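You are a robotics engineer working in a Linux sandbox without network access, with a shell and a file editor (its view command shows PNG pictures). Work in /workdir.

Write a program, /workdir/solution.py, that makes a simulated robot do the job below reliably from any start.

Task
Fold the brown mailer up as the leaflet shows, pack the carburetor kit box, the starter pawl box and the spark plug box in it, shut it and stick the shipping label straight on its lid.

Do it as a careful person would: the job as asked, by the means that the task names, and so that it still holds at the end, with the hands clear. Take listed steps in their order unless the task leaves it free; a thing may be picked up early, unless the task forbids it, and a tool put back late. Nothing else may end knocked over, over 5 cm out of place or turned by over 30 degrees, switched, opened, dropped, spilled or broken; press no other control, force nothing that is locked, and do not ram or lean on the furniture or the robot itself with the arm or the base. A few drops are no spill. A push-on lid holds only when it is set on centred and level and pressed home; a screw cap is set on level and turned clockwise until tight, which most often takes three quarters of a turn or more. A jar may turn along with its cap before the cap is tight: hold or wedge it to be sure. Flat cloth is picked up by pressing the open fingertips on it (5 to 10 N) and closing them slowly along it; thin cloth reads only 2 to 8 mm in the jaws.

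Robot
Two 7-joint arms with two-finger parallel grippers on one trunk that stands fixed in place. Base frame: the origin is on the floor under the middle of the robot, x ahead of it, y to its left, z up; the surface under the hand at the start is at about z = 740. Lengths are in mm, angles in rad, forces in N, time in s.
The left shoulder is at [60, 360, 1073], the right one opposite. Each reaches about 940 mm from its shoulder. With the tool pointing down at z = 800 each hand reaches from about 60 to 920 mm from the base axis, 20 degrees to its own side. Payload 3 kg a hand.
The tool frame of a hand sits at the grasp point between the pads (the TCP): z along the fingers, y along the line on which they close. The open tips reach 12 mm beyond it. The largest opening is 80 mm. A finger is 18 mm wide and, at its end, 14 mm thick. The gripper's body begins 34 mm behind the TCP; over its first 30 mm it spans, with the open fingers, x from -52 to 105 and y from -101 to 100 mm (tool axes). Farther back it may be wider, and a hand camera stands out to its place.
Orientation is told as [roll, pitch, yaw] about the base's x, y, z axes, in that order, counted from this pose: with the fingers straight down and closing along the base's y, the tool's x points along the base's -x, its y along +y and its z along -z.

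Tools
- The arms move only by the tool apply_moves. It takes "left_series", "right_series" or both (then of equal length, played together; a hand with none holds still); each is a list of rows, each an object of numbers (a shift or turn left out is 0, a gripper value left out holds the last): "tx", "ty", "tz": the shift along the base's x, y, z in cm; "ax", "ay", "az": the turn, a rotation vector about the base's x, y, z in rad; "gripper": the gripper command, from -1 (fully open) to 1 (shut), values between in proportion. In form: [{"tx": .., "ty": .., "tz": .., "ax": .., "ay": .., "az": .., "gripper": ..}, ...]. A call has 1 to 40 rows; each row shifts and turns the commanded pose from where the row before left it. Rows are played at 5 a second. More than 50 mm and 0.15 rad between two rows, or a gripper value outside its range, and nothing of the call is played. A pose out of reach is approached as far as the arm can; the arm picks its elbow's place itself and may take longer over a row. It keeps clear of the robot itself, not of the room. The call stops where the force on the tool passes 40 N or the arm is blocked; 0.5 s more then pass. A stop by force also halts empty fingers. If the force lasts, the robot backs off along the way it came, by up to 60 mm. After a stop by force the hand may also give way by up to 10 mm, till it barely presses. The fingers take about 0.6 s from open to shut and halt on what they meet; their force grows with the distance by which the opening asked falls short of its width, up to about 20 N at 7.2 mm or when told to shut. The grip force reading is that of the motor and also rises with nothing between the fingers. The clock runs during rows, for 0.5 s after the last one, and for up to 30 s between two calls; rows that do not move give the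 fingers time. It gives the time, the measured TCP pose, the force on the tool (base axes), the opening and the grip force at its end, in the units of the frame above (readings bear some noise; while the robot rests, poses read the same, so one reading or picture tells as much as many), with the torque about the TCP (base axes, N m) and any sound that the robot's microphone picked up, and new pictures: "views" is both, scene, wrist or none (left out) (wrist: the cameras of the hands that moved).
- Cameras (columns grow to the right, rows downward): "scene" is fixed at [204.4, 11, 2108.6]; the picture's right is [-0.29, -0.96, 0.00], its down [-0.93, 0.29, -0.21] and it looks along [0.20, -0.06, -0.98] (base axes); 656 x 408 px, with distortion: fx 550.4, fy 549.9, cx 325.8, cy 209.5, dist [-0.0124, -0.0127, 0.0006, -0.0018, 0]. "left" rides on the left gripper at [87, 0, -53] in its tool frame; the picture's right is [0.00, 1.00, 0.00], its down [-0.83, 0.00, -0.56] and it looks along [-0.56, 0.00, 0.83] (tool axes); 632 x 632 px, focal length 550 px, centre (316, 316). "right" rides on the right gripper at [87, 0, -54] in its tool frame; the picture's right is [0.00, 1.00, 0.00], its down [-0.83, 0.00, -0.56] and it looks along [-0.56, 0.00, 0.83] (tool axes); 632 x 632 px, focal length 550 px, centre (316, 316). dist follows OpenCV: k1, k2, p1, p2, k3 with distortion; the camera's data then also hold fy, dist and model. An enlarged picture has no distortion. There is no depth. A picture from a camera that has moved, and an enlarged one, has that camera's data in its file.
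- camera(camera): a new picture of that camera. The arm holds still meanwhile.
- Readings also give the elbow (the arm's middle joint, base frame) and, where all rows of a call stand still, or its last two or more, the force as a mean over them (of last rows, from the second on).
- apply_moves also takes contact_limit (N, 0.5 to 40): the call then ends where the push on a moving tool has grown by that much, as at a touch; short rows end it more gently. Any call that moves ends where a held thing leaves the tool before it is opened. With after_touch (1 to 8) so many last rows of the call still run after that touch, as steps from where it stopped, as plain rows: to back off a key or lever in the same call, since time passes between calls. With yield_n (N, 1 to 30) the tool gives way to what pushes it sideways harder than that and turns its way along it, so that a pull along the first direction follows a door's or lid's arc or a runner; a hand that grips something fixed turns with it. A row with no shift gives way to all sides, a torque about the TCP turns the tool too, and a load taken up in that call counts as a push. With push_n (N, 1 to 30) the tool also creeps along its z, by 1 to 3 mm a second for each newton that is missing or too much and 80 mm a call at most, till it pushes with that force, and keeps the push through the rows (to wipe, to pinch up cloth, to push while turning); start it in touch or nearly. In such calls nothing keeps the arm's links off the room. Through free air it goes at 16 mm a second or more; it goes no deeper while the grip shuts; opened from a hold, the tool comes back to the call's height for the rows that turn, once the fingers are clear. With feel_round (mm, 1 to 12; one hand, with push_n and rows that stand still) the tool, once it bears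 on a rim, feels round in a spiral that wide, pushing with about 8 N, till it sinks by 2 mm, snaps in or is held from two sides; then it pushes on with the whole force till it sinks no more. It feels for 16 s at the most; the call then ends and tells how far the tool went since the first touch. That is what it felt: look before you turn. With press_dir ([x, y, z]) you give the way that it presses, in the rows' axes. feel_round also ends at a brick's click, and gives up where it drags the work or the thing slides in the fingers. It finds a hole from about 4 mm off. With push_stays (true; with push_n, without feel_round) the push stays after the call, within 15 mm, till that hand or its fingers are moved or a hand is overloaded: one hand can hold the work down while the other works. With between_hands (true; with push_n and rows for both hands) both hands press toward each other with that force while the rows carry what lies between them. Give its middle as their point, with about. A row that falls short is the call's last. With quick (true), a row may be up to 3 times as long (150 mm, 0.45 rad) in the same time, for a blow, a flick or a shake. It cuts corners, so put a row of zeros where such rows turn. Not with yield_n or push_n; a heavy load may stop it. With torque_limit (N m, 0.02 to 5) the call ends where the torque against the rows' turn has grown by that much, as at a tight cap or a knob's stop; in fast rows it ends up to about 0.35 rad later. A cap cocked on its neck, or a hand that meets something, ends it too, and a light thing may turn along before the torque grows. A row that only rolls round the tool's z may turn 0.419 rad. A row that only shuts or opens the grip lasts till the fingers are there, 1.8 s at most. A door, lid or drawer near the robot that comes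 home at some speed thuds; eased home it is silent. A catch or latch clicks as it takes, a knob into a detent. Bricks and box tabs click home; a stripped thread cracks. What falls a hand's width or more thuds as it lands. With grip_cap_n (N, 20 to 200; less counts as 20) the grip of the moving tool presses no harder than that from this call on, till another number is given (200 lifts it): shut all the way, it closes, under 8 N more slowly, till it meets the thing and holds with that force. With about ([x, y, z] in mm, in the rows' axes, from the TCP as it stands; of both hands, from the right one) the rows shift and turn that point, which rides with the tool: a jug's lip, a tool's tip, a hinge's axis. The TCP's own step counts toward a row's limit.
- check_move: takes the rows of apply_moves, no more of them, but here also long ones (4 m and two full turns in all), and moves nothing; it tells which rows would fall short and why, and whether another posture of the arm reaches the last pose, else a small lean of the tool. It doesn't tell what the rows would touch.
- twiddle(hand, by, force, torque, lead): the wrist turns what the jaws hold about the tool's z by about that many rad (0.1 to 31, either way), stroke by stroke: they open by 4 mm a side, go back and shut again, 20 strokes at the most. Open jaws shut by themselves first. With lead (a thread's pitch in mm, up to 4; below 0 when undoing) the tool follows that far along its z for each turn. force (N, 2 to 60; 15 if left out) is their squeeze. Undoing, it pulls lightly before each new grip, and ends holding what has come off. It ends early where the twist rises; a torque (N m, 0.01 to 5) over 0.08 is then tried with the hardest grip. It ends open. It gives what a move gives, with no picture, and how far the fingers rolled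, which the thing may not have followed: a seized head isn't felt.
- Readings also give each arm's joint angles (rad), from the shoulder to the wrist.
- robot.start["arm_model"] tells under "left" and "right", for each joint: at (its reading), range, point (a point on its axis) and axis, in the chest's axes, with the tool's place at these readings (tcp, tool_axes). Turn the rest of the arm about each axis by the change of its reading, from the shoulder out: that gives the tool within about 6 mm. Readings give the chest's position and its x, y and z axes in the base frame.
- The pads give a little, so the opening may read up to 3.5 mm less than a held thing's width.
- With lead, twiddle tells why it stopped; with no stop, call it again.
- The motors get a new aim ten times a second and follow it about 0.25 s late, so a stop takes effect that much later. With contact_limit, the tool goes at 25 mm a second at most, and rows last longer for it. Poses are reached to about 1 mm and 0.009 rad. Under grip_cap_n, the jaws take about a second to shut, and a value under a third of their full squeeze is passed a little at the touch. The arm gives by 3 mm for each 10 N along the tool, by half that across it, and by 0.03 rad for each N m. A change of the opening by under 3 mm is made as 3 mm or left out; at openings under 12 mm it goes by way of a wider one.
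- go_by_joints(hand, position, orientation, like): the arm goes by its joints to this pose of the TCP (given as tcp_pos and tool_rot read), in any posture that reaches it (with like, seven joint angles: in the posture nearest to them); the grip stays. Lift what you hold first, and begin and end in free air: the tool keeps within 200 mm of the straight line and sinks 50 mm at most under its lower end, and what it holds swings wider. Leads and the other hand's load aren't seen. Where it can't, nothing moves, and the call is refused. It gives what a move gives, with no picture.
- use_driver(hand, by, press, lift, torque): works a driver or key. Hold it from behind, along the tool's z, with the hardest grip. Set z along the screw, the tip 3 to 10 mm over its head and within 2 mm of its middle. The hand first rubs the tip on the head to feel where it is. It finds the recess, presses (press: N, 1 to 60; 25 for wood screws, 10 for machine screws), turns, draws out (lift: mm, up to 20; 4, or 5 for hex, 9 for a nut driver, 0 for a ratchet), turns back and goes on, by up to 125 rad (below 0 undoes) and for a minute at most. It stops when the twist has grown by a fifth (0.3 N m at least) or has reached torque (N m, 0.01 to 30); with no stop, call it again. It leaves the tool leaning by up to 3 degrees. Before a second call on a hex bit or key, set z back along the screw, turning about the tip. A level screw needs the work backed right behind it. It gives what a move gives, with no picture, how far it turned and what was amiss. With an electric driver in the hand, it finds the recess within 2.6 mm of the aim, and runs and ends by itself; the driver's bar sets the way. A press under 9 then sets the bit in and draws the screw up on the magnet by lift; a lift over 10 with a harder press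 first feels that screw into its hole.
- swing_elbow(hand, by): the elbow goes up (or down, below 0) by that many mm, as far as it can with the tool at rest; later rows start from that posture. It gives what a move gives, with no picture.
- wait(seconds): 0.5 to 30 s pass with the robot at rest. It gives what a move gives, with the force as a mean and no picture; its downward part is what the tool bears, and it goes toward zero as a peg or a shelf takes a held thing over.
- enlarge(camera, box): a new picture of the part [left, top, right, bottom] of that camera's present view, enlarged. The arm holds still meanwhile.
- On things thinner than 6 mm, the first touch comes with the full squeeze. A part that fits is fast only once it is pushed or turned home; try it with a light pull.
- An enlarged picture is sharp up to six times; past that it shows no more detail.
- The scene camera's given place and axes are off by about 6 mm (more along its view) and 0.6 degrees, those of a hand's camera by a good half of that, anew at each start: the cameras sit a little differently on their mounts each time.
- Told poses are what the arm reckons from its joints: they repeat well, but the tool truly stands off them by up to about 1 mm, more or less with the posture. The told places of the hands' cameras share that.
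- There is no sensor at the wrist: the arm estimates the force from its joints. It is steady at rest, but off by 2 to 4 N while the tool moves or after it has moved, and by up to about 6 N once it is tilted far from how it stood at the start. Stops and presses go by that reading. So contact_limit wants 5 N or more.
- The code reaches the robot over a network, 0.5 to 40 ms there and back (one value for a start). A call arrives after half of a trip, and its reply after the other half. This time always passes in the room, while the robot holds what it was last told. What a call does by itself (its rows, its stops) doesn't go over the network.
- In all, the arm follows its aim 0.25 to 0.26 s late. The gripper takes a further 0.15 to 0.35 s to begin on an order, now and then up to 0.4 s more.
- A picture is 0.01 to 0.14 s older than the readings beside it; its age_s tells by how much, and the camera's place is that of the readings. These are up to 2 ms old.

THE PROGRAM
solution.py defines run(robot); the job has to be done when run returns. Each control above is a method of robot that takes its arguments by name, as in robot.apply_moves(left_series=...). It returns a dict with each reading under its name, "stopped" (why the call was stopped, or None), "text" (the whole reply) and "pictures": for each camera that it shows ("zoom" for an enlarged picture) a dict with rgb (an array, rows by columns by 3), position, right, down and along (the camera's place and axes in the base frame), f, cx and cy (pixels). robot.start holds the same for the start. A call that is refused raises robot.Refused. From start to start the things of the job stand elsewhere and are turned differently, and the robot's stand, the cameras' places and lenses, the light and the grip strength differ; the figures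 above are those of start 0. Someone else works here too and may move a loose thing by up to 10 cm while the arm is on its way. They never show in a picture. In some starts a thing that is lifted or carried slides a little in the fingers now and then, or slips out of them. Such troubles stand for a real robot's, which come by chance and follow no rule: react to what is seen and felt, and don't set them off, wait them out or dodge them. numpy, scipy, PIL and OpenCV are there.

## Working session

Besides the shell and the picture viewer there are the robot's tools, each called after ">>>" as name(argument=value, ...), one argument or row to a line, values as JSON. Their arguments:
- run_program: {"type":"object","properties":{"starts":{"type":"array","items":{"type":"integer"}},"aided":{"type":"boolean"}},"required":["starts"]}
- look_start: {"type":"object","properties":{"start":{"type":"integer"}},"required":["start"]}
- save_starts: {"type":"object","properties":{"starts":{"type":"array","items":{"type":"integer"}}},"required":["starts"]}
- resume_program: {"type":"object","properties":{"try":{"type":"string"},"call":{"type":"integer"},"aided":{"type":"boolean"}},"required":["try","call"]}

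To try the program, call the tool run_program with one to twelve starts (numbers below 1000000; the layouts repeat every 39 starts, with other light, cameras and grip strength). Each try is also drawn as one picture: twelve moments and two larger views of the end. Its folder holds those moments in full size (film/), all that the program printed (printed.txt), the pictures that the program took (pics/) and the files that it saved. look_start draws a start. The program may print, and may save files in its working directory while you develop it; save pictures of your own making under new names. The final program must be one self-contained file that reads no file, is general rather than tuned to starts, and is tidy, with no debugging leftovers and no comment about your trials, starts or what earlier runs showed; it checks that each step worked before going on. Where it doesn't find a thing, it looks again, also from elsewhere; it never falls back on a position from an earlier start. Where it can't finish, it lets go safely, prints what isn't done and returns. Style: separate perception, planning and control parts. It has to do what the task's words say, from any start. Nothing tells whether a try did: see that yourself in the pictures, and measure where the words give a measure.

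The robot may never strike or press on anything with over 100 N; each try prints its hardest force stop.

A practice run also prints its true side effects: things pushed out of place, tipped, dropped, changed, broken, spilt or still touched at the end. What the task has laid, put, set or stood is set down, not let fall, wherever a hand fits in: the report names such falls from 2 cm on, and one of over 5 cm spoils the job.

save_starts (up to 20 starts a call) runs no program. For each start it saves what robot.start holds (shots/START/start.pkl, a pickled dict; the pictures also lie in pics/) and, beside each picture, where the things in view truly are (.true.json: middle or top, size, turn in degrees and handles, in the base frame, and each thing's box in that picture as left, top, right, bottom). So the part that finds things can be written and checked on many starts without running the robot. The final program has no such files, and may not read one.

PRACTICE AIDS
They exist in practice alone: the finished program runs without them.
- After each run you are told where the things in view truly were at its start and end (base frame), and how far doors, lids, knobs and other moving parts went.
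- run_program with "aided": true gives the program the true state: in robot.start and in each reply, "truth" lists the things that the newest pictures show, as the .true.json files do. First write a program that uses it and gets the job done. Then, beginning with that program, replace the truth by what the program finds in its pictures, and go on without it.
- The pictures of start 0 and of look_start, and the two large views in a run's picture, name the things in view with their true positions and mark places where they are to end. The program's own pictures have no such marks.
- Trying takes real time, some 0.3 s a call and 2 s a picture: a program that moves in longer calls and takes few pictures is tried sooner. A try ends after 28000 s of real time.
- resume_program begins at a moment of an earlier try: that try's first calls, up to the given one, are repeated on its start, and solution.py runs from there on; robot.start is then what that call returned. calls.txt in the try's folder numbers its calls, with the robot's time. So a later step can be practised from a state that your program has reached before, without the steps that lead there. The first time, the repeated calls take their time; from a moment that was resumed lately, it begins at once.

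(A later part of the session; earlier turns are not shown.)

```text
truly, parts that move: brown mailer back wall turns from 90 (shut) to 0 (open) degrees: -0 at the start, -0 to 91.2 on the way, 90.7 at the end; brown mailer lid turns from 90 (shut) to 0 (open) degrees: -0 at the start, -40.7 to 91.5 on the way, 91.5 at the end; brown mailer left lid wing turns from 90 (shut) to 0 (open) degrees: 0 at the start, 0 to 149 on the way, 89.1 at the end; brown mailer left back ear turns from 90 (shut) to 0 (open) degrees: 0 at the start, 0 to 89.6 on the way, 89.6 at the end; brown mailer tuck flap turns from 90 (shut) to 0 (open) degrees: -0 at the start, -2.2 to 118.7 on the way, 88.1 at the end; brown mailer right front ear turns from 90 (shut) to 0 (open) degrees: -0 at the start, -0 to 90 on the way, 89.5 at the end; brown mailer right lid wing turns from 90 (shut) to 0 (open) degrees: 0 at the start, 0 to 147.9 on the way, 89.1 at the end; brown mailer right back ear turns from 90 (shut) to 0 (open) degrees: 0 at the start, 0 to 90 on the way, 89.6 at the end
Trying to slide the blank to the table's edge: the fingers have lost their hold
Trying to pack the starter pawl box: stopped (left hand): the arm was blocked (forearm on something outside); the commanded pose is now the measured one
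Backing off: stopped in row 2 (left hand): the arm was blocked (forearm on something outside); the commanded pose is now the measured one
Backing off: stopped in row 2 (left hand): the arm was blocked; the commanded pose is now the measured one
Backing off: stopped in row 2 (left hand): the arm was blocked; the commanded pose is now the measured one
Trying to pack the starter pawl box: stopped (left hand): the arm was blocked (forearm on something outside); the commanded pose is now the measured one
Backing off: stopped in row 2 (left hand): the arm was blocked (forearm on something outside); the commanded pose is now the measured one
Backing off: stopped in row 2 (left hand): the arm was blocked; the commanded pose is now the measured one
Backing off: stopped in row 2 (left hand): the arm was blocked; the commanded pose is now the measured one
Trying to press the label on: the label is not on the lid
Trying to press the label on: the label is not on the lid
Trying to press the label on: the label is not on the lid
Trying to press the label on: the label is not on the lid
undone ['press the label on'] 1107s

start 48: the program ran to its end; ended at 44 s after 28 calls; force stops 0; side effects: pressed on lean to wall e with the arm or base; picture: runs/077_start48/film.png
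truly, at the start (base frame, mm): brown mailer middle [519.0, -101.0, 741.0], turned -123.0 degrees; carburetor kit box middle [599.0, 283.0, 748.0], turned 43.0 degrees; brown mailer inside top [522.0, -104.0, 743.0], turned -123.0 degrees; starter pawl box middle [711.0, 253.0, 748.0], turned 40.0 degrees; spark plug box middle [621.0, 164.0, 751.0], turned -99.0 degrees; shipping label middle [504.0, -519.0, 815.0], turned -97.0 degrees; brown mailer back wall middle [598.0, -153.0, 741.0], turned to -0.0 degrees (shut 90.0, open 0.0); brown mailer right back ear middle [529.0, -255.0, 742.0], turned to 0.0 degrees (shut 90.0, open 0.0); brown mailer right lid wing middle [615.0, -297.0, 741.0], turned to 0.0 degrees (shut 90.0, open 0.0); brown mailer lid middle [675.0, -203.0, 741.0], turned to -0.0 degrees (shut 90.0, open 0.0); brown mailer right outer wall middle [447.0, -211.0, 741.0], turned to 0.0 degrees (shut 90.0, open 0.0); brown mailer left inner wall middle [629.0, 68.0, 742.0], turned to 0.0 degrees (shut 90.0, open 0.0); brown mailer right wall top middle [428.0, -241.0, 741.0], turned to 0.0 degrees (shut 90.0, open 0.0); brown mailer tuck flap middle [749.0, -252.0, 741.0], turned to -0.0 degrees (shut 90.0, open 0.0); brown mailer right inner wall middle [408.0, -271.0, 742.0], turned to 0.0 degrees (shut 90.0, open 0.0); brown mailer left wall top middle [610.0, 38.0, 742.0], turned to 0.0 degrees (shut 90.0, open 0.0)
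truly, at the end (base frame, mm): brown mailer middle [519.0, -101.0, 741.0], turned -123.0 degrees; carburetor kit box middle [599.0, 283.0, 748.0], turned 43.0 degrees; brown mailer inside top [522.0, -104.0, 743.0], turned -123.0 degrees; starter pawl box middle [711.0, 253.0, 748.0], turned 40.0 degrees; spark plug box middle [621.0, 164.0, 751.0], turned -99.0 degrees; label feeder middle [537.0, -523.0, 777.0], turned -97.0 degrees; brown mailer right back ear middle [529.0, -255.0, 742.0], turned to 0.0 degrees (shut 90.0, open 0.0); brown mailer right lid wing middle [615.0, -297.0, 741.0], turned to 0.0 degrees (shut 90.0, open 0.0); brown mailer right inner wall middle [408.0, -271.0, 742.0], turned to 0.0 degrees (shut 90.0, open 0.0); brown mailer right wall top middle [428.0, -241.0, 741.0], turned to 0.0 degrees (shut 90.0, open 0.0); brown mailer right outer wall middle [447.0, -211.0, 741.0], turned to 0.0 degrees (shut 90.0, open 0.0); brown mailer lid middle [675.0, -203.0, 741.0], turned to -0.0 degrees (shut 90.0, open 0.0); brown mailer back wall middle [598.0, -153.0, 741.0], turned to -0.0 degrees (shut 90.0, open 0.0); brown mailer right front ear middle [374.0, -153.0, 741.0], turned to -0.0 degrees (shut 90.0, open 0.0); brown mailer tuck flap middle [749.0, -252.0, 741.0], turned to -0.0 degrees (shut 90.0, open 0.0); brown mailer left front ear middle [508.0, 52.0, 741.0], turned to 0.0 degrees (shut 90.0, open 0.0)
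truly, parts that move: brown mailer back wall turns from 90 (shut) to 0 (open) degrees: -0 at the start, -0 to -0 on the way, -0 at the end; brown mailer right back ear turns from 90 (shut) to 0 (open) degrees: 0 at the start, 0 to 0 on the way, 0 at the end; brown mailer right lid wing turns from 90 (shut) to 0 (open) degrees: 0 at the start, 0 to 0 on the way, 0 at the end; brown mailer lid turns from 90 (shut) to 0 (open) degrees: -0 at the start, -0 to -0 on the way, -0 at the end; brown mailer right outer wall turns from 90 (shut) to 0 (open) degrees: 0 at the start, 0 to 0 on the way, 0 at the end; brown mailer left inner wall turns from 90 (shut) to 0 (open) degrees: 0 at the start, 0 to 0 on the way, 0 at the end; brown mailer right wall top turns from 90 (shut) to 0 (open) degrees: 0 at the start, 0 to 0 on the way, 0 at the end; brown mailer tuck flap turns from 90 (shut) to 0 (open) degrees: -0 at the start, -0 to -0 on the way, -0 at the end
Trying to find the things: stopped (left hand): the arm was blocked; the commanded pose is now the measured one
Backing off: stopped (left hand): the arm was blocked (forearm on something outside); the commanded pose is now the measured one
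Trying to find the things: stopped (left hand): the arm was blocked (forearm on something outside); the commanded pose is now the measured one
Backing off: stopped (left hand): the arm was blocked (forearm on something outside); the commanded pose is now the measured one
Trying to find the things: stopped (left hand): the arm was blocked (forearm on something outside); the commanded pose is now the measured one
Backing off: stopped (left hand): the arm was blocked (forearm on something outside); the commanded pose is now the measured one
Trying to find the things: stopped (left hand): the arm was blocked (forearm on something outside); the commanded pose is now the measured one
Backing off: stopped (left hand): the arm was blocked (forearm on something outside); the commanded pose is now the measured one
undone ['find the things'] 44s

start 49: the program ran to its end; ended at 877 s after 567 calls; force stops 0; side effects: none; picture: runs/077_start49/film.png
truly, at the start (base frame, mm): brown mailer middle [557.0, -47.0, 741.0], turned -100.0 degrees; carburetor kit box middle [740.0, 204.0, 748.0], turned 148.0 degrees; brown mailer inside top [560.0, -48.0, 743.0], turned -100.0 degrees; starter pawl box middle [800.0, 320.0, 748.0], turned 99.0 degrees; spark plug box middle [433.0, 263.0, 751.0], turned -138.0 degrees; shipping label middle [505.0, -364.0, 815.0], turned -82.0 degrees; brown mailer right outer wall middle [534.0, -176.0, 741.0], turned to -0.0 degrees (shut 90.0, open 0.0); brown mailer right wall top middle [528.0, -212.0, 741.0], turned to -0.0 degrees (shut 90.0, open 0.0); brown mailer right back ear middle [627.0, -184.0, 741.0], turned to 0.0 degrees (shut 90.0, open 0.0); brown mailer right inner wall middle [522.0, -246.0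, 741.0], turned to 0.0 degrees (shut 90.0, open 0.0); brown mailer right front ear middle [444.0, -152.0, 741.0], turned to -0.0 degrees (shut 90.0, open 0.0); brown mailer back wall middle [649.0, -63.0, 741.0], turned to 0.0 degrees (shut 90.0, open 0.0); label feeder middle [538.0, -360.0, 777.0], turned -82.0 degrees; brown mailer front wall middle [464.0, -31.0, 741.0], turned to 0.0 degrees (shut 90.0, open 0.0); brown mailer right lid wing middle [722.0, -189.0, 741.0], turned to 0.0 degrees (shut 90.0, open 0.0); brown mailer lid middle [740.0, -79.0, 741.0], turned to -0.0 degrees (shut 90.0, open 0.0)
truly, at the end (base frame, mm): brown mailer middle [429.0, 13.0, 741.0], turned -89.0 degrees; shipping label middle [431.0, -9.0, 806.0], turned -89.0 degrees; label feeder middle [538.0, -360.0, 777.0], turned -83.0 degrees; brown mailer left wall top middle [427.0, 109.0, 807.0], turned to 80.0 degrees (shut 90.0, open 0.0); brown mailer right wall top middle [430.0, -82.0, 807.0], turned to 85.3 degrees (shut 90.0, open 0.0); brown mailer left outer wall middle [427.0, 112.0, 774.0], turned to 89.7 degrees (shut 90.0, open 0.0); brown mailer right outer wall middle [430.0, -85.0, 774.0], turned to 89.6 degrees (shut 90.0, open 0.0); brown mailer left lid wing middle [428.0, 101.0, 780.0], turned to 89.1 degrees (shut 90.0, open 0.0); brown mailer left inner wall middle [427.0, 105.0, 776.0], turned to 99.3 degrees (shut 90.0, open 0.0); brown mailer right lid wing middle [431.0, -74.0, 780.0], turned to 89.1 degrees (shut 90.0, open 0.0); brown mailer right inner wall middle [430.0, -78.0, 775.0], turned to 94.0 degrees (shut 90.0, open 0.0); brown mailer left front ear middle [393.0, 108.0, 773.0], turned to 89.6 degrees (shut 90.0, open 0.0); brown mailer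 right front ear middle [396.0, -82.0, 773.0], turned to 89.5 degrees (shut 90.0, open 0.0); brown mailer lid middle [429.0, 13.0, 804.0], turned to 91.3 degrees (shut 90.0, open 0.0); brown mailer back wall middle [490.0, 14.0, 774.0], turned to 90.9 degrees (shut 90.0, open 0.0); brown mailer tuck flap middle [370.0, 12.0, 773.0], turned to 88.2 degrees (shut 90.0, open 0.0)
truly, parts that move: brown mailer right outer wall turns from 90 (shut) to 0 (open) degrees: -0 at the start, -0 to 90.4 on the way, 89.6 at the end; brown mailer right wall top turns from 90 (shut) to 0 (open) degrees: -0 at the start, -0.1 to 99.1 on the way, 85.3 at the end; brown mailer right back ear turns from 90 (shut) to 0 (open) degrees: 0 at the start, -14.5 to 148.2 on the way, 89.6 at the end; brown mailer right inner wall turns from 90 (shut) to 0 (open) degrees: 0 at the start, 0 to 110.1 on the way, 94 at the end; brown mailer right front ear turns from 90 (shut) to 0 (open) degrees: -0 at the start, -16.1 to 152.7 on the way, 89.5 at the end; brown mailer back wall turns from 90 (shut) to 0 (open) degrees: 0 at the start, 0 to 141.8 on the way, 90.9 at the end; brown mailer front wall turns from 90 (shut) to 0 (open) degrees: 0 at the start, 0 to 142.2 on the way, 89.3 at the end; brown mailer right lid wing turns from 90 (shut) to 0 (open) degrees: 0 at the start, 0 to 148.3 on the way, 89.1 at the end
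undone [] 877s

start 50: the program ran to its end; ended at 886 s after 558 calls; force stops 0; side effects: none; picture: runs/077_start50/film.png
truly, at the start (base frame, mm): brown mailer middle [588.0, -44.0, 741.0], turned -125.0 degrees; carburetor kit box middle [530.0, 236.0, 748.0], turned 60.0 degrees; brown mailer inside top [591.0, -47.0, 743.0], turned -125.0 degrees; starter pawl box middle [767.0, 310.0, 748.0], turned 52.0 degrees; spark plug box middle [797.0, 186.0, 751.0], turned -50.0 degrees; shipping label middle [580.0, -378.0, 815.0], turned -113.0 degrees; brown mailer right back ear middle [594.0, -198.0, 741.0], turned to 0.0 degrees (shut 90.0, open 0.0); brown mailer right outer wall middle [513.0, -152.0, 741.0], turned to 0.0 degrees (shut 90.0, open 0.0); brown mailer right wall top middle [493.0, -181.0, 741.0], turned to 0.0 degrees (shut 90.0, open 0.0); brown mailer left front ear middle [582.0, 109.0, 741.0], turned to -0.0 degrees (shut 90.0, open 0.0); brown mailer right inner wall middle [472.0, -210.0, 741.0], turned to 0.0 degrees (shut 90.0, open 0.0); brown mailer back wall middle [665.0, -98.0, 741.0], turned to -0.0 degrees (shut 90.0, open 0.0); brown mailer right lid wing middle [678.0, -243.0, 741.0], turned to 0.0 degrees (shut 90.0, open 0.0); brown mailer right front ear middle [442.0, -92.0, 741.0], turned to -0.0 degrees (shut 90.0, open 0.0); brown mailer lid middle [741.0, -151.0, 741.0], turned to -0.0 degrees (shut 90.0, open 0.0); label feeder middle [610.0, -390.0, 777.0], turned -113.0 degrees
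truly, at the end (base frame, mm): brown mailer middle [455.0, -5.0, 741.0], turned -90.0 degrees; shipping label middle [456.0, -26.0, 806.0], turned -90.0 degrees; brown mailer left wall top middle [456.0, 90.0, 807.0], turned to 79.5 degrees (shut 90.0, open 0.0); brown mailer right wall top middle [455.0, -101.0, 807.0], turned to 86.7 degrees (shut 90.0, open 0.0); brown mailer left outer wall middle [456.0, 93.0, 774.0], turned to 89.7 degrees (shut 90.0, open 0.0); brown mailer right outer wall middle [455.0, -104.0, 774.0], turned to 89.6 degrees (shut 90.0, open 0.0); brown mailer left lid wing middle [457.0, 82.0, 780.0], turned to 89.1 degrees (shut 90.0, open 0.0); brown mailer left inner wall middle [456.0, 86.0, 776.0], turned to 99.8 degrees (shut 90.0, open 0.0); brown mailer right lid wing middle [456.0, -93.0, 780.0], turned to 89.1 degrees (shut 90.0, open 0.0); brown mailer right inner wall middle [455.0, -97.0, 775.0], turned to 92.7 degrees (shut 90.0, open 0.0); brown mailer left front ear middle [422.0, 90.0, 773.0], turned to 89.6 degrees (shut 90.0, open 0.0); brown mailer right front ear middle [420.0, -100.0, 773.0], turned to 89.5 degrees (shut 90.0, open 0.0); label feeder middle [610.0, -390.0, 777.0], turned -113.0 degrees; brown mailer lid middle [456.0, -5.0, 804.0], turned to 91.4 degrees (shut 90.0, open 0.0); brown mailer back wall middle [516.0, -6.0, 774.0], turned to 90.8 degrees (shut 90.0, open 0.0); brown mailer tuck flap middle [397.0, -5.0, 773.0], turned to 88.2 degrees (shut 90.0, open 0.0)
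truly, parts that move: brown mailer right back ear turns from 90 (shut) to 0 (open) degrees: 0 at the start, -1 to 147.5 on the way, 89.6 at the end; brown mailer right outer wall turns from 90 (shut) to 0 (open) degrees: 0 at the start, 0 to 90.4 on the way, 89.6 at the end; brown mailer right wall top turns from 90 (shut) to 0 (open) degrees: 0 at the start, -0.1 to 98.7 on the way, 86.7 at the end; brown mailer left front ear turns from 90 (shut) to 0 (open) degrees: -0 at the start, -18.7 to 152 on the way, 89.6 at the end; brown mailer right inner wall turns from 90 (shut) to 0 (open) degrees: 0 at the start, 0 to 110.3 on the way, 92.7 at the end; brown mailer back wall turns from 90 (shut) to 0 (open) degrees: -0 at the start, -0 to 139.8 on the way, 90.8 at the end; brown mailer right lid wing turns from 90 (shut) to 0 (open) degrees: 0 at the start, -0.3 to 150.2 on the way, 89.1 at the end; brown mailer right front ear turns from 90 (shut) to 0 (open) degrees: -0 at the start, -18.7 to 152.6 on the way, 89.5 at the end
undone [] 886s

start 55: the program ran to its end; ended at 1054 s after 707 calls; force stops 2, the hardest at 40 N; side effects: po label is still touched; picture: runs/077_start55/film.png
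truly, at the start (base frame, mm): brown mailer middle [519.0, 3.0, 741.0], turned -112.0 degrees; carburetor kit box middle [525.0, 413.0, 748.0], turned 77.0 degrees; brown mailer inside top [523.0, 2.0, 743.0], turned -112.0 degrees; starter pawl box middle [667.0, 393.0, 748.0], turned -5.0 degrees; spark plug box middle [495.0, 275.0, 751.0], turned -175.0 degrees; shipping label middle [636.0, -370.0, 815.0], turned -89.0 degrees; brown mailer right outer wall middle [470.0, -118.0, 741.0], turned to 0.0 degrees (shut 90.0, open 0.0); brown mailer right wall top middle [456.0, -151.0, 741.0], turned to 0.0 degrees (shut 90.0, open 0.0); brown mailer right back ear middle [559.0, -145.0, 741.0], turned to 0.0 degrees (shut 90.0, open 0.0); brown mailer right inner wall middle [443.0, -184.0, 741.0], turned to 0.0 degrees (shut 90.0, open 0.0); brown mailer left inner wall middle [596.0, 190.0, 741.0], turned to 0.0 degrees (shut 90.0, open 0.0); brown mailer left front ear middle [480.0, 152.0, 741.0], turned to -0.0 degrees (shut 90.0, open 0.0); brown mailer left wall top middle [583.0, 158.0, 741.0], turned to 0.0 degrees (shut 90.0, open 0.0); brown mailer right lid wing middle [651.0, -171.0, 741.0], turned to 0.0 degrees (shut 90.0, open 0.0); brown mailer back wall middle [606.0, -32.0, 741.0], turned to -0.0 degrees (shut 90.0, open 0.0); brown mailer left outer wall middle [569.0, 125.0, 741.0], turned to 0.0 degrees (shut 90.0, open 0.0)
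truly, at the end (base frame, mm): brown mailer middle [458.0, -30.0, 741.0], turned -96.0 degrees; shipping label middle [445.0, -289.0, 870.0], turned -115.0 degrees; brown mailer left wall top middle [468.0, 65.0, 807.0], turned to 86.5 degrees (shut 90.0, open 0.0); brown mailer right wall top middle [448.0, -124.0, 807.0], turned to 88.5 degrees (shut 90.0, open 0.0); brown mailer left outer wall middle [469.0, 68.0, 774.0], turned to 89.6 degrees (shut 90.0, open 0.0); brown mailer right outer wall middle [448.0, -128.0, 774.0], turned to 89.6 degrees (shut 90.0, open 0.0); brown mailer left front ear middle [434.0, 69.0, 773.0], turned to 89.5 degrees (shut 90.0, open 0.0); brown mailer left lid wing middle [468.0, 57.0, 780.0], turned to 89.1 degrees (shut 90.0, open 0.0); brown mailer left inner wall middle [468.0, 61.0, 775.0], turned to 92.9 degrees (shut 90.0, open 0.0); brown mailer right lid wing middle [450.0, -117.0, 780.0], turned to 89.1 degrees (shut 90.0, open 0.0); brown mailer right inner wall middle [449.0, -121.0, 775.0], turned to 90.9 degrees (shut 90.0, open 0.0); label feeder middle [670.0, -368.0, 777.0], turned -89.0 degrees; brown mailer lid middle [459.0, -30.0, 804.0], turned to 91.2 degrees (shut 90.0, open 0.0); brown mailer back wall middle [519.0, -36.0, 774.0], turned to 91.1 degrees (shut 90.0, open 0.0); brown mailer tuck flap middle [400.0, -23.0, 773.0], turned to 88.5 degrees (shut 90.0, open 0.0); brown mailer front wall middle [397.0, -23.0, 774.0], turned to 89.3 degrees (shut 90.0, open 0.0)
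truly, parts that move: brown mailer right outer wall turns from 90 (shut) to 0 (open) degrees: 0 at the start, 0 to 90.4 on the way, 89.6 at the end; brown mailer right wall top turns from 90 (shut) to 0 (open) degrees: 0 at the start, -0.1 to 98.7 on the way, 88.5 at the end; brown mailer right back ear turns from 90 (shut) to 0 (open) degrees: 0 at the start, -0.9 to 149.6 on the way, 89.5 at the end; brown mailer right inner wall turns from 90 (shut) to 0 (open) degrees: 0 at the start, 0 to 108.3 on the way, 90.9 at the end; brown mailer left inner wall turns from 90 (shut) to 0 (open) degrees: 0 at the start, 0 to 110.8 on the way, 92.9 at the end; brown mailer left front ear turns from 90 (shut) to 0 (open) degrees: -0 at the start, -22.3 to 151.2 on the way, 89.5 at the end; brown mailer left wall top turns from 90 (shut) to 0 (open) degrees: 0 at the start, -0.1 to 88.1 on the way, 86.5 at the end; brown mailer right lid wing turns from 90 (shut) to 0 (open) degrees: 0 at the start, 0 to 150 on the way, 89.1 at the end
Trying to shut the lid: stopped in row 5 (right hand): the force on the tool passed its limit at 40 N (the readings are from after the stop); the commanded pose is now the measured one
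Trying to shut the lid: stopped in row 6 (right hand): the force on the tool passed its limit at 40 N (the readings are from after the stop); the commanded pose is now the measured one
Trying to press the label on: the label is not on the lid
Trying to press the label on: the label is not on the lid
Trying to press the label on: the label is not on the lid
Trying to press the label on: the label is not on the lid
undone ['press the label on'] 1054s

start 60: the program ran to its end; ended at 38 s after 26 calls; force stops 0; side effects: none; picture: runs/077_start60/film.png
truly, at the start (base frame, mm): brown mailer middle [423.0, -77.0, 741.0], turned -65.0 degrees; carburetor kit box middle [664.0, 252.0, 748.0], turned -169.0 degrees; brown mailer inside top [427.0, -76.0, 743.0], turned -65.0 degrees; starter pawl box middle [468.0, 179.0, 748.0], turned -171.0 degrees; spark plug box middle [501.0, 315.0, 751.0], turned 167.0 degrees; shipping label middle [496.0, -531.0, 815.0], turned -56.0 degrees; brown mailer right back ear middle [558.0, -150.0, 741.0], turned to 0.0 degrees (shut 90.0, open 0.0); brown mailer right lid wing middle [640.0, -100.0, 741.0], turned to 0.0 degrees (shut 90.0, open 0.0); leaflet middle [897.0, -156.0, 873.0], turned -89.0 degrees; brown mailer right inner wall middle [508.0, -261.0, 741.0], turned to 0.0 degrees (shut 90.0, open 0.0); brown mailer right wall top middle [493.0, -229.0, 741.0], turned to 0.0 degrees (shut 90.0, open 0.0); brown mailer right outer wall middle [478.0, -196.0, 741.0], turned to 0.0 degrees (shut 90.0, open 0.0); brown mailer left lid wing middle [547.0, 102.0, 741.0], turned to 0.0 degrees (shut 90.0, open 0.0); brown mailer lid middle [592.0, 1.0, 741.0], turned to -0.0 degrees (shut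 90.0, open 0.0); brown mailer back wall middle [509.0, -38.0, 741.0], turned to -0.0 degrees (shut 90.0, open 0.0); brown mailer left back ear middle [456.0, 73.0, 741.0], turned to 0.0 degrees (shut 90.0, open 0.0)
truly, at the end (base frame, mm): brown mailer middle [423.0, -77.0, 741.0], turned -65.0 degrees; carburetor kit box middle [664.0, 252.0, 748.0], turned -169.0 degrees; brown mailer inside top [427.0, -76.0, 743.0], turned -65.0 degrees; starter pawl box middle [468.0, 179.0, 748.0], turned -171.0 degrees; spark plug box middle [501.0, 315.0, 751.0], turned 167.0 degrees; shipping label middle [496.0, -531.0, 815.0], turned -56.0 degrees; label feeder middle [524.0, -513.0, 777.0], turned -56.0 degrees; brown mailer right inner wall middle [508.0, -261.0, 741.0], turned to 0.0 degrees (shut 90.0, open 0.0); brown mailer right wall top middle [493.0, -229.0, 741.0], turned to 0.0 degrees (shut 90.0, open 0.0); brown mailer right outer wall middle [478.0, -196.0, 741.0], turned to 0.0 degrees (shut 90.0, open 0.0); brown mailer right front ear middle [390.0, -227.0, 741.0], turned to -0.0 degrees (shut 90.0, open 0.0); brown mailer right back ear middle [558.0, -150.0, 741.0], turned to 0.0 degrees (shut 90.0, open 0.0); brown mailer left lid wing middle [547.0, 102.0, 741.0], turned to 0.0 degrees (shut 90.0, open 0.0); brown mailer left back ear middle [456.0, 73.0, 741.0], turned to 0.0 degrees (shut 90.0, open 0.0); brown mailer right lid wing middle [640.0, -100.0, 741.0], turned to 0.0 degrees (shut 90.0, open 0.0); brown mailer left inner wall middle [338.0, 106.0, 741.0], turned to 0.0 degrees (shut 90.0, open 0.0)
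truly, parts that move: brown mailer right back ear turns from 90 (shut) to 0 (open) degrees: 0 at the start, 0 to 0 on the way, 0 at the end; brown mailer right lid wing turns from 90 (shut) to 0 (open) degrees: 0 at the start, 0 to 0 on the way, 0 at the end; brown mailer right inner wall turns from 90 (shut) to 0 (open) degrees: 0 at the start, 0 to 0 on the way, 0 at the end; brown mailer right wall top turns from 90 (shut) to 0 (open) degrees: 0 at the start, 0 to 0 on the way, 0 at the end; brown mailer right outer wall turns from 90 (shut) to 0 (open) degrees: 0 at the start, 0 to 0 on the way, 0 at the end; brown mailer left lid wing turns from 90 (shut) to 0 (open) degrees: 0 at the start, 0 to 0 on the way, 0 at the end; brown mailer lid turns from 90 (shut) to 0 (open) degrees: -0 at the start, -0 to -0 on the way, -0 at the end; brown mailer back wall turns from 90 (shut) to 0 (open) degrees: -0 at the start, -0 to -0 on the way, -0 at the end
Trying to find the things: stopped (left hand): the arm was blocked (forearm on something outside); the commanded pose is now the measured one
Backing off: stopped in row 2 (left hand): the arm was blocked; the commanded pose is now the measured one
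Trying to find the things: stopped (left hand): the arm was blocked (forearm on something outside); the commanded pose is now the measured one
Backing off: stopped in row 2 (left hand): the arm was blocked; the commanded pose is now the measured one
Trying to find the things: stopped (left hand): the arm was blocked (forearm on something outside); the commanded pose is now the measured one
Backing off: stopped (left hand): the arm was blocked (forearm on something outside); the commanded pose is now the measured one
Trying to find the things: stopped (left hand): the arm was blocked (forearm on something outside); the commanded pose is now the measured one
Backing off: stopped (left hand): the arm was blocked (forearm on something outside); the commanded pose is now the measured one
undone ['find the things'] 38s

start 67: the program ran to its end; ended at 179 s after 154 calls; force stops 0; side effects: none; picture: runs/077_start67/film.png
truly, at the start (base frame, mm): brown mailer middle [409.0, -90.0, 741.0], turned -58.0 degrees; carburetor kit box middle [474.0, 225.0, 748.0], turned -7.0 degrees; brown mailer inside top [413.0, -88.0, 743.0], turned -58.0 degrees; starter pawl box middle [635.0, 179.0, 748.0], turned 12.0 degrees; spark plug box middle [317.0, 254.0, 751.0], turned 19.0 degrees; shipping label middle [642.0, -314.0, 815.0], turned -65.0 degrees; label feeder middle [672.0, -300.0, 777.0], turned -65.0 degrees; brown mailer right lid wing middle [627.0, -87.0, 741.0], turned to 0.0 degrees (shut 90.0, open 0.0); brown mailer right back ear middle [552.0, -146.0, 741.0], turned to 0.0 degrees (shut 90.0, open 0.0); brown mailer right inner wall middle [515.0, -262.0, 741.0], turned to 0.0 degrees (shut 90.0, open 0.0); brown mailer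 right wall top middle [497.0, -232.0, 741.0], turned to 0.0 degrees (shut 90.0, open 0.0); brown mailer right outer wall middle [478.0, -202.0, 741.0], turned to 0.0 degrees (shut 90.0, open 0.0); brown mailer left lid wing middle [510.0, 102.0, 741.0], turned to 0.0 degrees (shut 90.0, open 0.0); brown mailer lid middle [568.0, 7.0, 741.0], turned to -0.0 degrees (shut 90.0, open 0.0); brown mailer back wall middle [489.0, -41.0, 741.0], turned to -0.0 degrees (shut 90.0, open 0.0); brown mailer left back ear middle [424.0, 62.0, 741.0], turned to 0.0 degrees (shut 90.0, open 0.0)
truly, at the end (base frame, mm): brown mailer middle [409.0, -90.0, 741.0], turned -58.0 degrees; carburetor kit box middle [478.0, 300.0, 748.0], turned -7.0 degrees; brown mailer inside top [413.0, -88.0, 743.0], turned -58.0 degrees; starter pawl box middle [618.0, 280.0, 748.0], turned 13.0 degrees; spark plug box middle [317.0, 254.0, 751.0], turned 19.0 degrees; shipping label middle [642.0, -314.0, 815.0], turned -65.0 degrees; brown mailer left lid wing middle [510.0, 102.0, 741.0], turned to 0.0 degrees (shut 90.0, open 0.0); brown mailer right inner wall middle [515.0, -262.0, 741.0], turned to 0.0 degrees (shut 90.0, open 0.0); brown mailer left back ear middle [424.0, 62.0, 741.0], turned to 0.0 degrees (shut 90.0, open 0.0); brown mailer right wall top middle [497.0, -232.0, 741.0], turned to 0.0 degrees (shut 90.0, open 0.0); brown mailer right front ear middle [395.0, -243.0, 741.0], turned to -0.0 degrees (shut 90.0, open 0.0); brown mailer right outer wall middle [478.0, -202.0, 741.0], turned to 0.0 degrees (shut 90.0, open 0.0); label feeder middle [672.0, -300.0, 777.0], turned -65.0 degrees; brown mailer left inner wall middle [303.0, 82.0, 741.0], turned to 0.0 degrees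 (shut 90.0, open 0.0); brown mailer left wall top middle [322.0, 52.0, 741.0], turned to 0.0 degrees (shut 90.0, open 0.0); brown mailer left outer wall middle [341.0, 21.0, 741.0], turned to 0.0 degrees (shut 90.0, open 0.0)
truly, parts that move: brown mailer right lid wing turns from 90 (shut) to 0 (open) degrees: 0 at the start, 0 to 0 on the way, 0 at the end; brown mailer right back ear turns from 90 (shut) to 0 (open) degrees: 0 at the start, 0 to 0 on the way, 0 at the end; brown mailer right inner wall turns from 90 (shut) to 0 (open) degrees: 0 at the start, 0 to 0 on the way, 0 at the end; brown mailer right wall top turns from 90 (shut) to 0 (open) degrees: 0 at the start, 0 to 0 on the way, 0 at the end; brown mailer right outer wall turns from 90 (shut) to 0 (open) degrees: 0 at the start, 0 to 0 on the way, 0 at the end; brown mailer left lid wing turns from 90 (shut) to 0 (open) degrees: 0 at the start, 0 to 0 on the way, 0 at the end; brown mailer lid turns from 90 (shut) to 0 (open) degrees: -0 at the start, -0 to -0 on the way, -0 at the end; brown mailer back wall turns from 90 (shut) to 0 (open) degrees: -0 at the start, -0 to -0 on the way, -0 at the end
Trying to slide the blank to the table's edge: a pose is out of reach
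Backing off: a pose is out of reach
Trying to slide the blank to the table's edge: a pose is out of reach
Backing off: a pose is out of reach
Trying to slide the blank to the table's edge: a pose is out of reach
Backing off: a pose is out of reach
Trying to slide the blank to the table's edge: a pose is out of reach
Backing off: a pose is out of reach
undone ["slide the blank to the table's edge"] 179s

start 70: the program ran to its end; ended at 189 s after 153 calls; force stops 0; side effects: none; picture: runs/077_start70/film.png
truly, at the start (base frame, mm): brown mailer middle [376.0, 17.0, 741.0], turned -116.0 degrees; carburetor kit box middle [582.0, 348.0, 748.0], turned 59.0 degrees; brown mailer inside top [379.0, 15.0, 743.0], turned -116.0 degrees; starter pawl box middle [641.0, 169.0, 748.0], turned -104.0 degrees; spark plug box middle [341.0, 285.0, 751.0], turned 128.0 degrees; shipping label middle [618.0, -330.0, 815.0], turned -63.0 degrees; label feeder middle [648.0, -315.0, 777.0], turned -63.0 degrees; brown mailer right lid wing middle [496.0, -165.0, 741.0], turned to 0.0 degrees (shut 90.0, open 0.0); brown mailer tuck flap middle [623.0, -103.0, 741.0], turned to -0.0 degrees (shut 90.0, open 0.0); brown mailer lid middle [543.0, -64.0, 741.0], turned to -0.0 degrees (shut 90.0, open 0.0); brown mailer left inner wall middle [464.0, 199.0, 741.0], turned to 0.0 degrees (shut 90.0, open 0.0); brown mailer right back ear middle [406.0, -134.0, 741.0], turned to 0.0 degrees (shut 90.0, open 0.0); brown mailer back wall middle [460.0, -24.0, 741.0], turned to -0.0 degrees (shut 90.0, open 0.0); brown mailer left wall top middle [448.0, 167.0, 741.0], turned to 0.0 degrees (shut 90.0, open 0.0); brown mailer left lid wing middle [593.0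, 36.0, 741.0], turned to 0.0 degrees (shut 90.0, open 0.0); leaflet middle [866.0, -59.0, 873.0], turned -85.0 degrees
truly, at the end (base frame, mm): brown mailer middle [376.0, 17.0, 741.0], turned -116.0 degrees; carburetor kit box middle [623.0, 380.0, 748.0], turned 59.0 degrees; brown mailer inside top [379.0, 15.0, 743.0], turned -116.0 degrees; starter pawl box middle [523.0, 419.0, 748.0], turned 76.0 degrees; spark plug box middle [341.0, 285.0, 751.0], turned 128.0 degrees; shipping label middle [618.0, -330.0, 815.0], turned -63.0 degrees; brown mailer left inner wall middle [464.0, 199.0, 741.0], turned to 0.0 degrees (shut 90.0, open 0.0); brown mailer right lid wing middle [496.0, -165.0, 741.0], turned to 0.0 degrees (shut 90.0, open 0.0); brown mailer left wall top middle [448.0, 167.0, 741.0], turned to 0.0 degrees (shut 90.0, open 0.0); brown mailer right back ear middle [406.0, -134.0, 741.0], turned to 0.0 degrees (shut 90.0, open 0.0); brown mailer left outer wall middle [433.0, 135.0, 741.0], turned to 0.0 degrees (shut 90.0, open 0.0); label feeder middle [648.0, -315.0, 777.0], turned -63.0 degrees; brown mailer left front ear middle [345.0, 168.0, 741.0], turned to -0.0 degrees (shut 90.0, open 0.0); brown mailer left back ear middle [512.0, 87.0, 741.0], turned to 0.0 degrees (shut 90.0, open 0.0); brown mailer lid middle [543.0, -64.0, 741.0], turned to -0.0 degrees (shut 90.0, open 0.0); brown mailer tuck flap middle [623.0, -103.0, 741.0], turned to -0.0 degrees (shut 90.0, open 0.0)
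truly, parts that move: brown mailer right lid wing turns from 90 (shut) to 0 (open) degrees: 0 at the start, 0 to 0 on the way, 0 at the end; brown mailer tuck flap turns from 90 (shut) to 0 (open) degrees: -0 at the start, -0 to -0 on the way, -0 at the end; brown mailer lid turns from 90 (shut) to 0 (open) degrees: -0 at the start, -0 to -0 on the way, -0 at the end; brown mailer left inner wall turns from 90 (shut) to 0 (open) degrees: 0 at the start, 0 to 0 on the way, 0 at the end; brown mailer right back ear turns from 90 (shut) to 0 (open) degrees: 0 at the start, 0 to 0 on the way, 0 at the end; brown mailer back wall turns from 90 (shut) to 0 (open) degrees: -0 at the start, -0 to -0 on the way, -0 at the end; brown mailer left wall top turns from 90 (shut) to 0 (open) degrees: 0 at the start, 0 to 0 on the way, 0 at the end; brown mailer left lid wing turns from 90 (shut) to 0 (open) degrees: 0 at the start, 0 to 0 on the way, 0 at the end
Trying to slide the blank to the table's edge: a pose is out of reach
Backing off: stopped in row 1 (left hand): the arm was blocked (arm near the robot's body); the commanded pose is now the measured one
Backing off: a pose is out of reach
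Trying to slide the blank to the table's edge: a pose is out of reach
Backing off: stopped in row 1 (left hand): the arm was blocked (arm near the robot's body); the commanded pose is now the measured one
Backing off: a pose is out of reach
Backing off: a pose is out of reach
Trying to slide the blank to the table's edge: a pose is out of reach
Backing off: stopped in row 1 (left hand): the arm was blocked (arm near the robot's body); the commanded pose is now the measured one
Backing off: a pose is out of reach
Backing off: a pose is out of reach
Trying to slide the blank to the table's edge: a pose is out of reach
Backing off: a pose is out of reach
Backing off: a pose is out of reach
undone ["slide the blank to the table's edge"] 188s

start 76: the program ran to its end; ended at 803 s after 508 calls; force stops 0; side effects: none; picture: runs/077_start76/film.png
truly, at the start (base frame, mm): brown mailer middle [569.0, 15.0, 741.0], turned -71.0 degrees; carburetor kit box middle [714.0, 279.0, 748.0], turned -138.0 degrees; brown mailer inside top [573.0, 17.0, 743.0], turned -71.0 degrees; starter pawl box middle [836.0, 331.0, 748.0], turned -138.0 degrees; spark plug box middle [552.0, 336.0, 751.0], turned 36.0 degrees; shipping label middle [569.0, -423.0, 815.0], turned -99.0 degrees; brown mailer right inner wall middle [635.0, -176.0, 741.0], turned to 0.0 degrees (shut 90.0, open 0.0); brown mailer right wall top middle [624.0, -142.0, 741.0], turned to 0.0 degrees (shut 90.0, open 0.0); brown mailer right outer wall middle [612.0, -108.0, 741.0], turned to 0.0 degrees (shut 90.0, open 0.0); brown mailer right front ear middle [522.0, -131.0, 741.0], turned to -0.0 degrees (shut 90.0, open 0.0); label feeder middle [602.0, -427.0, 777.0],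 turned -99.0 degrees; brown mailer right back ear middle [697.0, -70.0, 741.0], turned to 0.0 degrees (shut 90.0, open 0.0); brown mailer left inner wall middle [502.0, 206.0, 741.0], turned to 0.0 degrees (shut 90.0, open 0.0); brown mailer left back ear middle [616.0, 161.0, 741.0], turned to 0.0 degrees (shut 90.0, open 0.0); brown mailer left wall top middle [514.0, 173.0, 741.0], turned to 0.0 degrees (shut 90.0, open 0.0); brown mailer left outer wall middle [526.0, 139.0, 741.0], turned to 0.0 degrees (shut 90.0, open 0.0)
truly, at the end (base frame, mm): brown mailer middle [471.0, 2.0, 741.0], turned -91.0 degrees; shipping label middle [475.0, -17.0, 806.0], turned -91.0 degrees; brown mailer right wall top middle [469.0, -93.0, 807.0], turned to 83.8 degrees (shut 90.0, open 0.0); brown mailer left wall top middle [473.0, 98.0, 807.0], turned to 79.9 degrees (shut 90.0, open 0.0); brown mailer right outer wall middle [469.0, -96.0, 774.0], turned to 89.6 degrees (shut 90.0, open 0.0); brown mailer left outer wall middle [473.0, 101.0, 774.0], turned to 89.7 degrees (shut 90.0, open 0.0); brown mailer right lid wing middle [470.0, -85.0, 780.0], turned to 89.1 degrees (shut 90.0, open 0.0); brown mailer right inner wall middle [469.0, -89.0, 775.0], turned to 95.5 degrees (shut 90.0, open 0.0); brown mailer left inner wall middle [473.0, 94.0, 776.0], turned to 99.3 degrees (shut 90.0, open 0.0); brown mailer left lid wing middle [474.0, 90.0, 780.0], turned to 89.1 degrees (shut 90.0, open 0.0); brown mailer right front ear middle [435.0, -92.0, 773.0], turned to 89.5 degrees (shut 90.0, open 0.0); brown mailer left front ear middle [438.0, 98.0, 773.0], turned to 89.6 degrees (shut 90.0, open 0.0); label feeder middle [602.0, -427.0, 777.0], turned -99.0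 degrees; brown mailer lid middle [472.0, 2.0, 804.0], turned to 91.5 degrees (shut 90.0, open 0.0); brown mailer back wall middle [532.0, 1.0, 774.0], turned to 90.7 degrees (shut 90.0, open 0.0); brown mailer tuck flap middle [412.0, 4.0, 773.0], turned to 88.1 degrees (shut 90.0, open 0.0)
truly, parts that move: brown mailer right inner wall turns from 90 (shut) to 0 (open) degrees: 0 at the start, 0 to 110.1 on the way, 95.5 at the end; brown mailer right wall top turns from 90 (shut) to 0 (open) degrees: 0 at the start, -0.1 to 98.8 on the way, 83.8 at the end; brown mailer right outer wall turns from 90 (shut) to 0 (open) degrees: 0 at the start, 0 to 90.4 on the way, 89.6 at the end; brown mailer right front ear turns from 90 (shut) to 0 (open) degrees: -0 at the start, -22.4 to 153.5 on the way, 89.5 at the end; brown mailer right back ear turns from 90 (shut) to 0 (open) degrees: 0 at the start, -1.1 to 147.7 on the way, 89.6 at the end; brown mailer left inner wall turns from 90 (shut) to 0 (open) degrees: 0 at the start, 0 to 110.1 on the way, 99.3 at the end; brown mailer left back ear turns from 90 (shut) to 0 (open) degrees: 0 at the start, -4.1 to 149.6 on the way, 89.6 at the end; brown mailer left wall top turns from 90 (shut) to 0 (open) degrees: 0 at the start, -0.1 to 86.5 on the way, 79.9 at the end
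undone [] 803s

start 77: the program ran to its end; ended at 698 s after 467 calls; force stops 0; side effects: po pawls was dropped, not set down; starter pawl box was let fall 10 cm into its place; picture: runs/077_start77/film.png
truly, at the start (base frame, mm): brown mailer middle [481.0, -133.0, 741.0], turned -74.0 degrees; carburetor kit box middle [701.0, 228.0, 748.0], turned -26.0 degrees; brown mailer inside top [485.0, -132.0, 743.0], turned -74.0 degrees; starter pawl box middle [708.0, 114.0, 748.0], turned 23.0 degrees; spark plug box middle [492.0, 196.0, 751.0], turned 110.0 degrees; shipping label middle [591.0, -481.0, 815.0], turned -76.0 degrees; brown mailer right back ear middle [604.0, -226.0, 741.0], turned to 0.0 degrees (shut 90.0, open 0.0); brown mailer right outer wall middle [517.0, -259.0, 741.0], turned to 0.0 degrees (shut 90.0, open 0.0); brown mailer right wall top middle [527.0, -294.0, 741.0], turned to 0.0 degrees (shut 90.0, open 0.0); brown mailer right inner wall middle [536.0, -328.0, 741.0], turned to 0.0 degrees (shut 90.0, open 0.0); brown mailer left lid wing middle [631.0, 25.0, 741.0], turned to 0.0 degrees (shut 90.0, open 0.0); brown mailer left back ear middle [537.0, 10.0, 741.0], turned to 0.0 degrees (shut 90.0, open 0.0); brown mailer right lid wing middle [692.0, -189.0, 741.0], turned to 0.0 degrees (shut 90.0, open 0.0); brown mailer back wall middle [572.0, -108.0, 741.0], turned to -0.0 degrees (shut 90.0, open 0.0); brown mailer right front ear middle [425.0, -276.0, 741.0], turned to -0.0 degrees (shut 90.0, open 0.0); label feeder middle [623.0, -473.0, 777.0], turned -76.0 degrees
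truly, at the end (base frame, mm): brown mailer middle [435.0, -51.0, 741.0], turned -91.0 degrees; carburetor kit box middle [439.0, -10.0, 751.0], turned -1.0 degrees; brown mailer inside top [439.0, -51.0, 743.0], turned -91.0 degrees; starter pawl box middle [436.0, 254.0, 761.0], turned -2.0 degrees; spark plug box middle [465.0, 281.0, 751.0], turned 111.0 degrees; shipping label middle [591.0, -481.0, 815.0], turned -76.0 degrees; brown mailer right lid wing middle [523.0, -163.0, 861.0], turned to 1.2 degrees (shut 90.0, open 0.0); brown mailer right wall top middle [434.0, -146.0, 807.0], turned to 88.8 degrees (shut 90.0, open 0.0); brown mailer right back ear middle [468.0, -146.0, 773.0], turned to 89.5 degrees (shut 90.0, open 0.0); brown mailer right outer wall middle [434.0, -149.0, 774.0], turned to 89.6 degrees (shut 90.0, open 0.0); brown mailer right inner wall middle [434.0, -142.0, 775.0], turned to 90.6 degrees (shut 90.0, open 0.0); brown mailer right front ear middle [400.0, -146.0, 773.0], turned to 89.5 degrees (shut 90.0, open 0.0); brown mailer tuck flap middle [564.0, -52.0, 939.0], turned to -1.3 degrees (shut 90.0, open 0.0); brown mailer lid middle [524.0, -52.0, 860.0], turned to -25.7 degrees (shut 90.0, open 0.0); label feeder middle [623.0, -473.0, 777.0], turned -76.0 degrees; brown mailer back wall middle [497.0, -51.0, 774.0], turned to 89.3 degrees (shut 90.0, open 0.0)
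truly, parts that move: brown mailer right back ear turns from 90 (shut) to 0 (open) degrees: 0 at the start, -12.4 to 148 on the way, 89.5 at the end; brown mailer right outer wall turns from 90 (shut) to 0 (open) degrees: 0 at the start, 0 to 90.4 on the way, 89.6 at the end; brown mailer right wall top turns from 90 (shut) to 0 (open) degrees: 0 at the start, -0.1 to 98.6 on the way, 88.8 at the end; brown mailer right inner wall turns from 90 (shut) to 0 (open) degrees: 0 at the start, 0 to 111.8 on the way, 90.6 at the end; brown mailer left lid wing turns from 90 (shut) to 0 (open) degrees: 0 at the start, 0 to 0 on the way, 0 at the end; brown mailer left back ear turns from 90 (shut) to 0 (open) degrees: 0 at the start, -12.4 to 150.7 on the way, 89.5 at the end; brown mailer right lid wing turns from 90 (shut) to 0 (open) degrees: 0 at the start, 0 to 1.9 on the way, 1.2 at the end; brown mailer back wall turns from 90 (shut) to 0 (open) degrees: -0 at the start, -0 to 140.9 on the way, 89.3 at the end
Trying to pack the starter pawl box: stopped (left hand): the arm was blocked (forearm on something outside); the commanded pose is now the measured one
Backing off: stopped in row 2 (left hand): the arm was blocked; the commanded pose is now the measured one
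Backing off: stopped in row 2 (left hand): the arm was blocked; the commanded pose is now the measured one
Trying to pack the starter pawl box: stopped (left hand): the arm was blocked; the commanded pose is now the measured one
Backing off: stopped (left hand): the arm was blocked (forearm on something outside); the commanded pose is now the measured one
Trying to pack the starter pawl box: stopped (left hand): the arm was blocked (forearm on something outside); the commanded pose is now the measured one
Backing off: stopped (left hand): the arm was blocked; the commanded pose is now the measured one
Trying to pack the starter pawl box: stopped (left hand): the arm was blocked (forearm on something outside); the commanded pose is now the measured one
Backing off: stopped (left hand): the arm was blocked (forearm on something outside); the commanded pose is now the measured one
undone ['pack the starter pawl box'] 698s
```

```bash
cd /workdir; ls; wc -l src/*.py; ls runs | tail -30
```

```text
__pycache__
dev
mk.sh
pics
runs
shots
solution.py
src
start0
tools
v
   379 src/10_geometry.py
   144 src/20_perception.py
   235 src/22_track.py
    98 src/25_things.py
    45 src/28_eyes.py
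   574 src/30_planning.py
   173 src/40_control.py
   725 src/50_job.py
    84 src/90_dev.py
  2457 total
071_start2
071_start20
071_start23
071_start24
071_start25
071_start27
071_start32
071_start34
071_start35
071_start7
072_start14
073_start14
073_start25
073_start32
073_start7
074_start25
075_start25
076_start25
077_start39
077_start40
077_start44
077_start48
077_start49
077_start50
077_start55
077_start60
077_start67
077_start70
077_start76
077_start77
```

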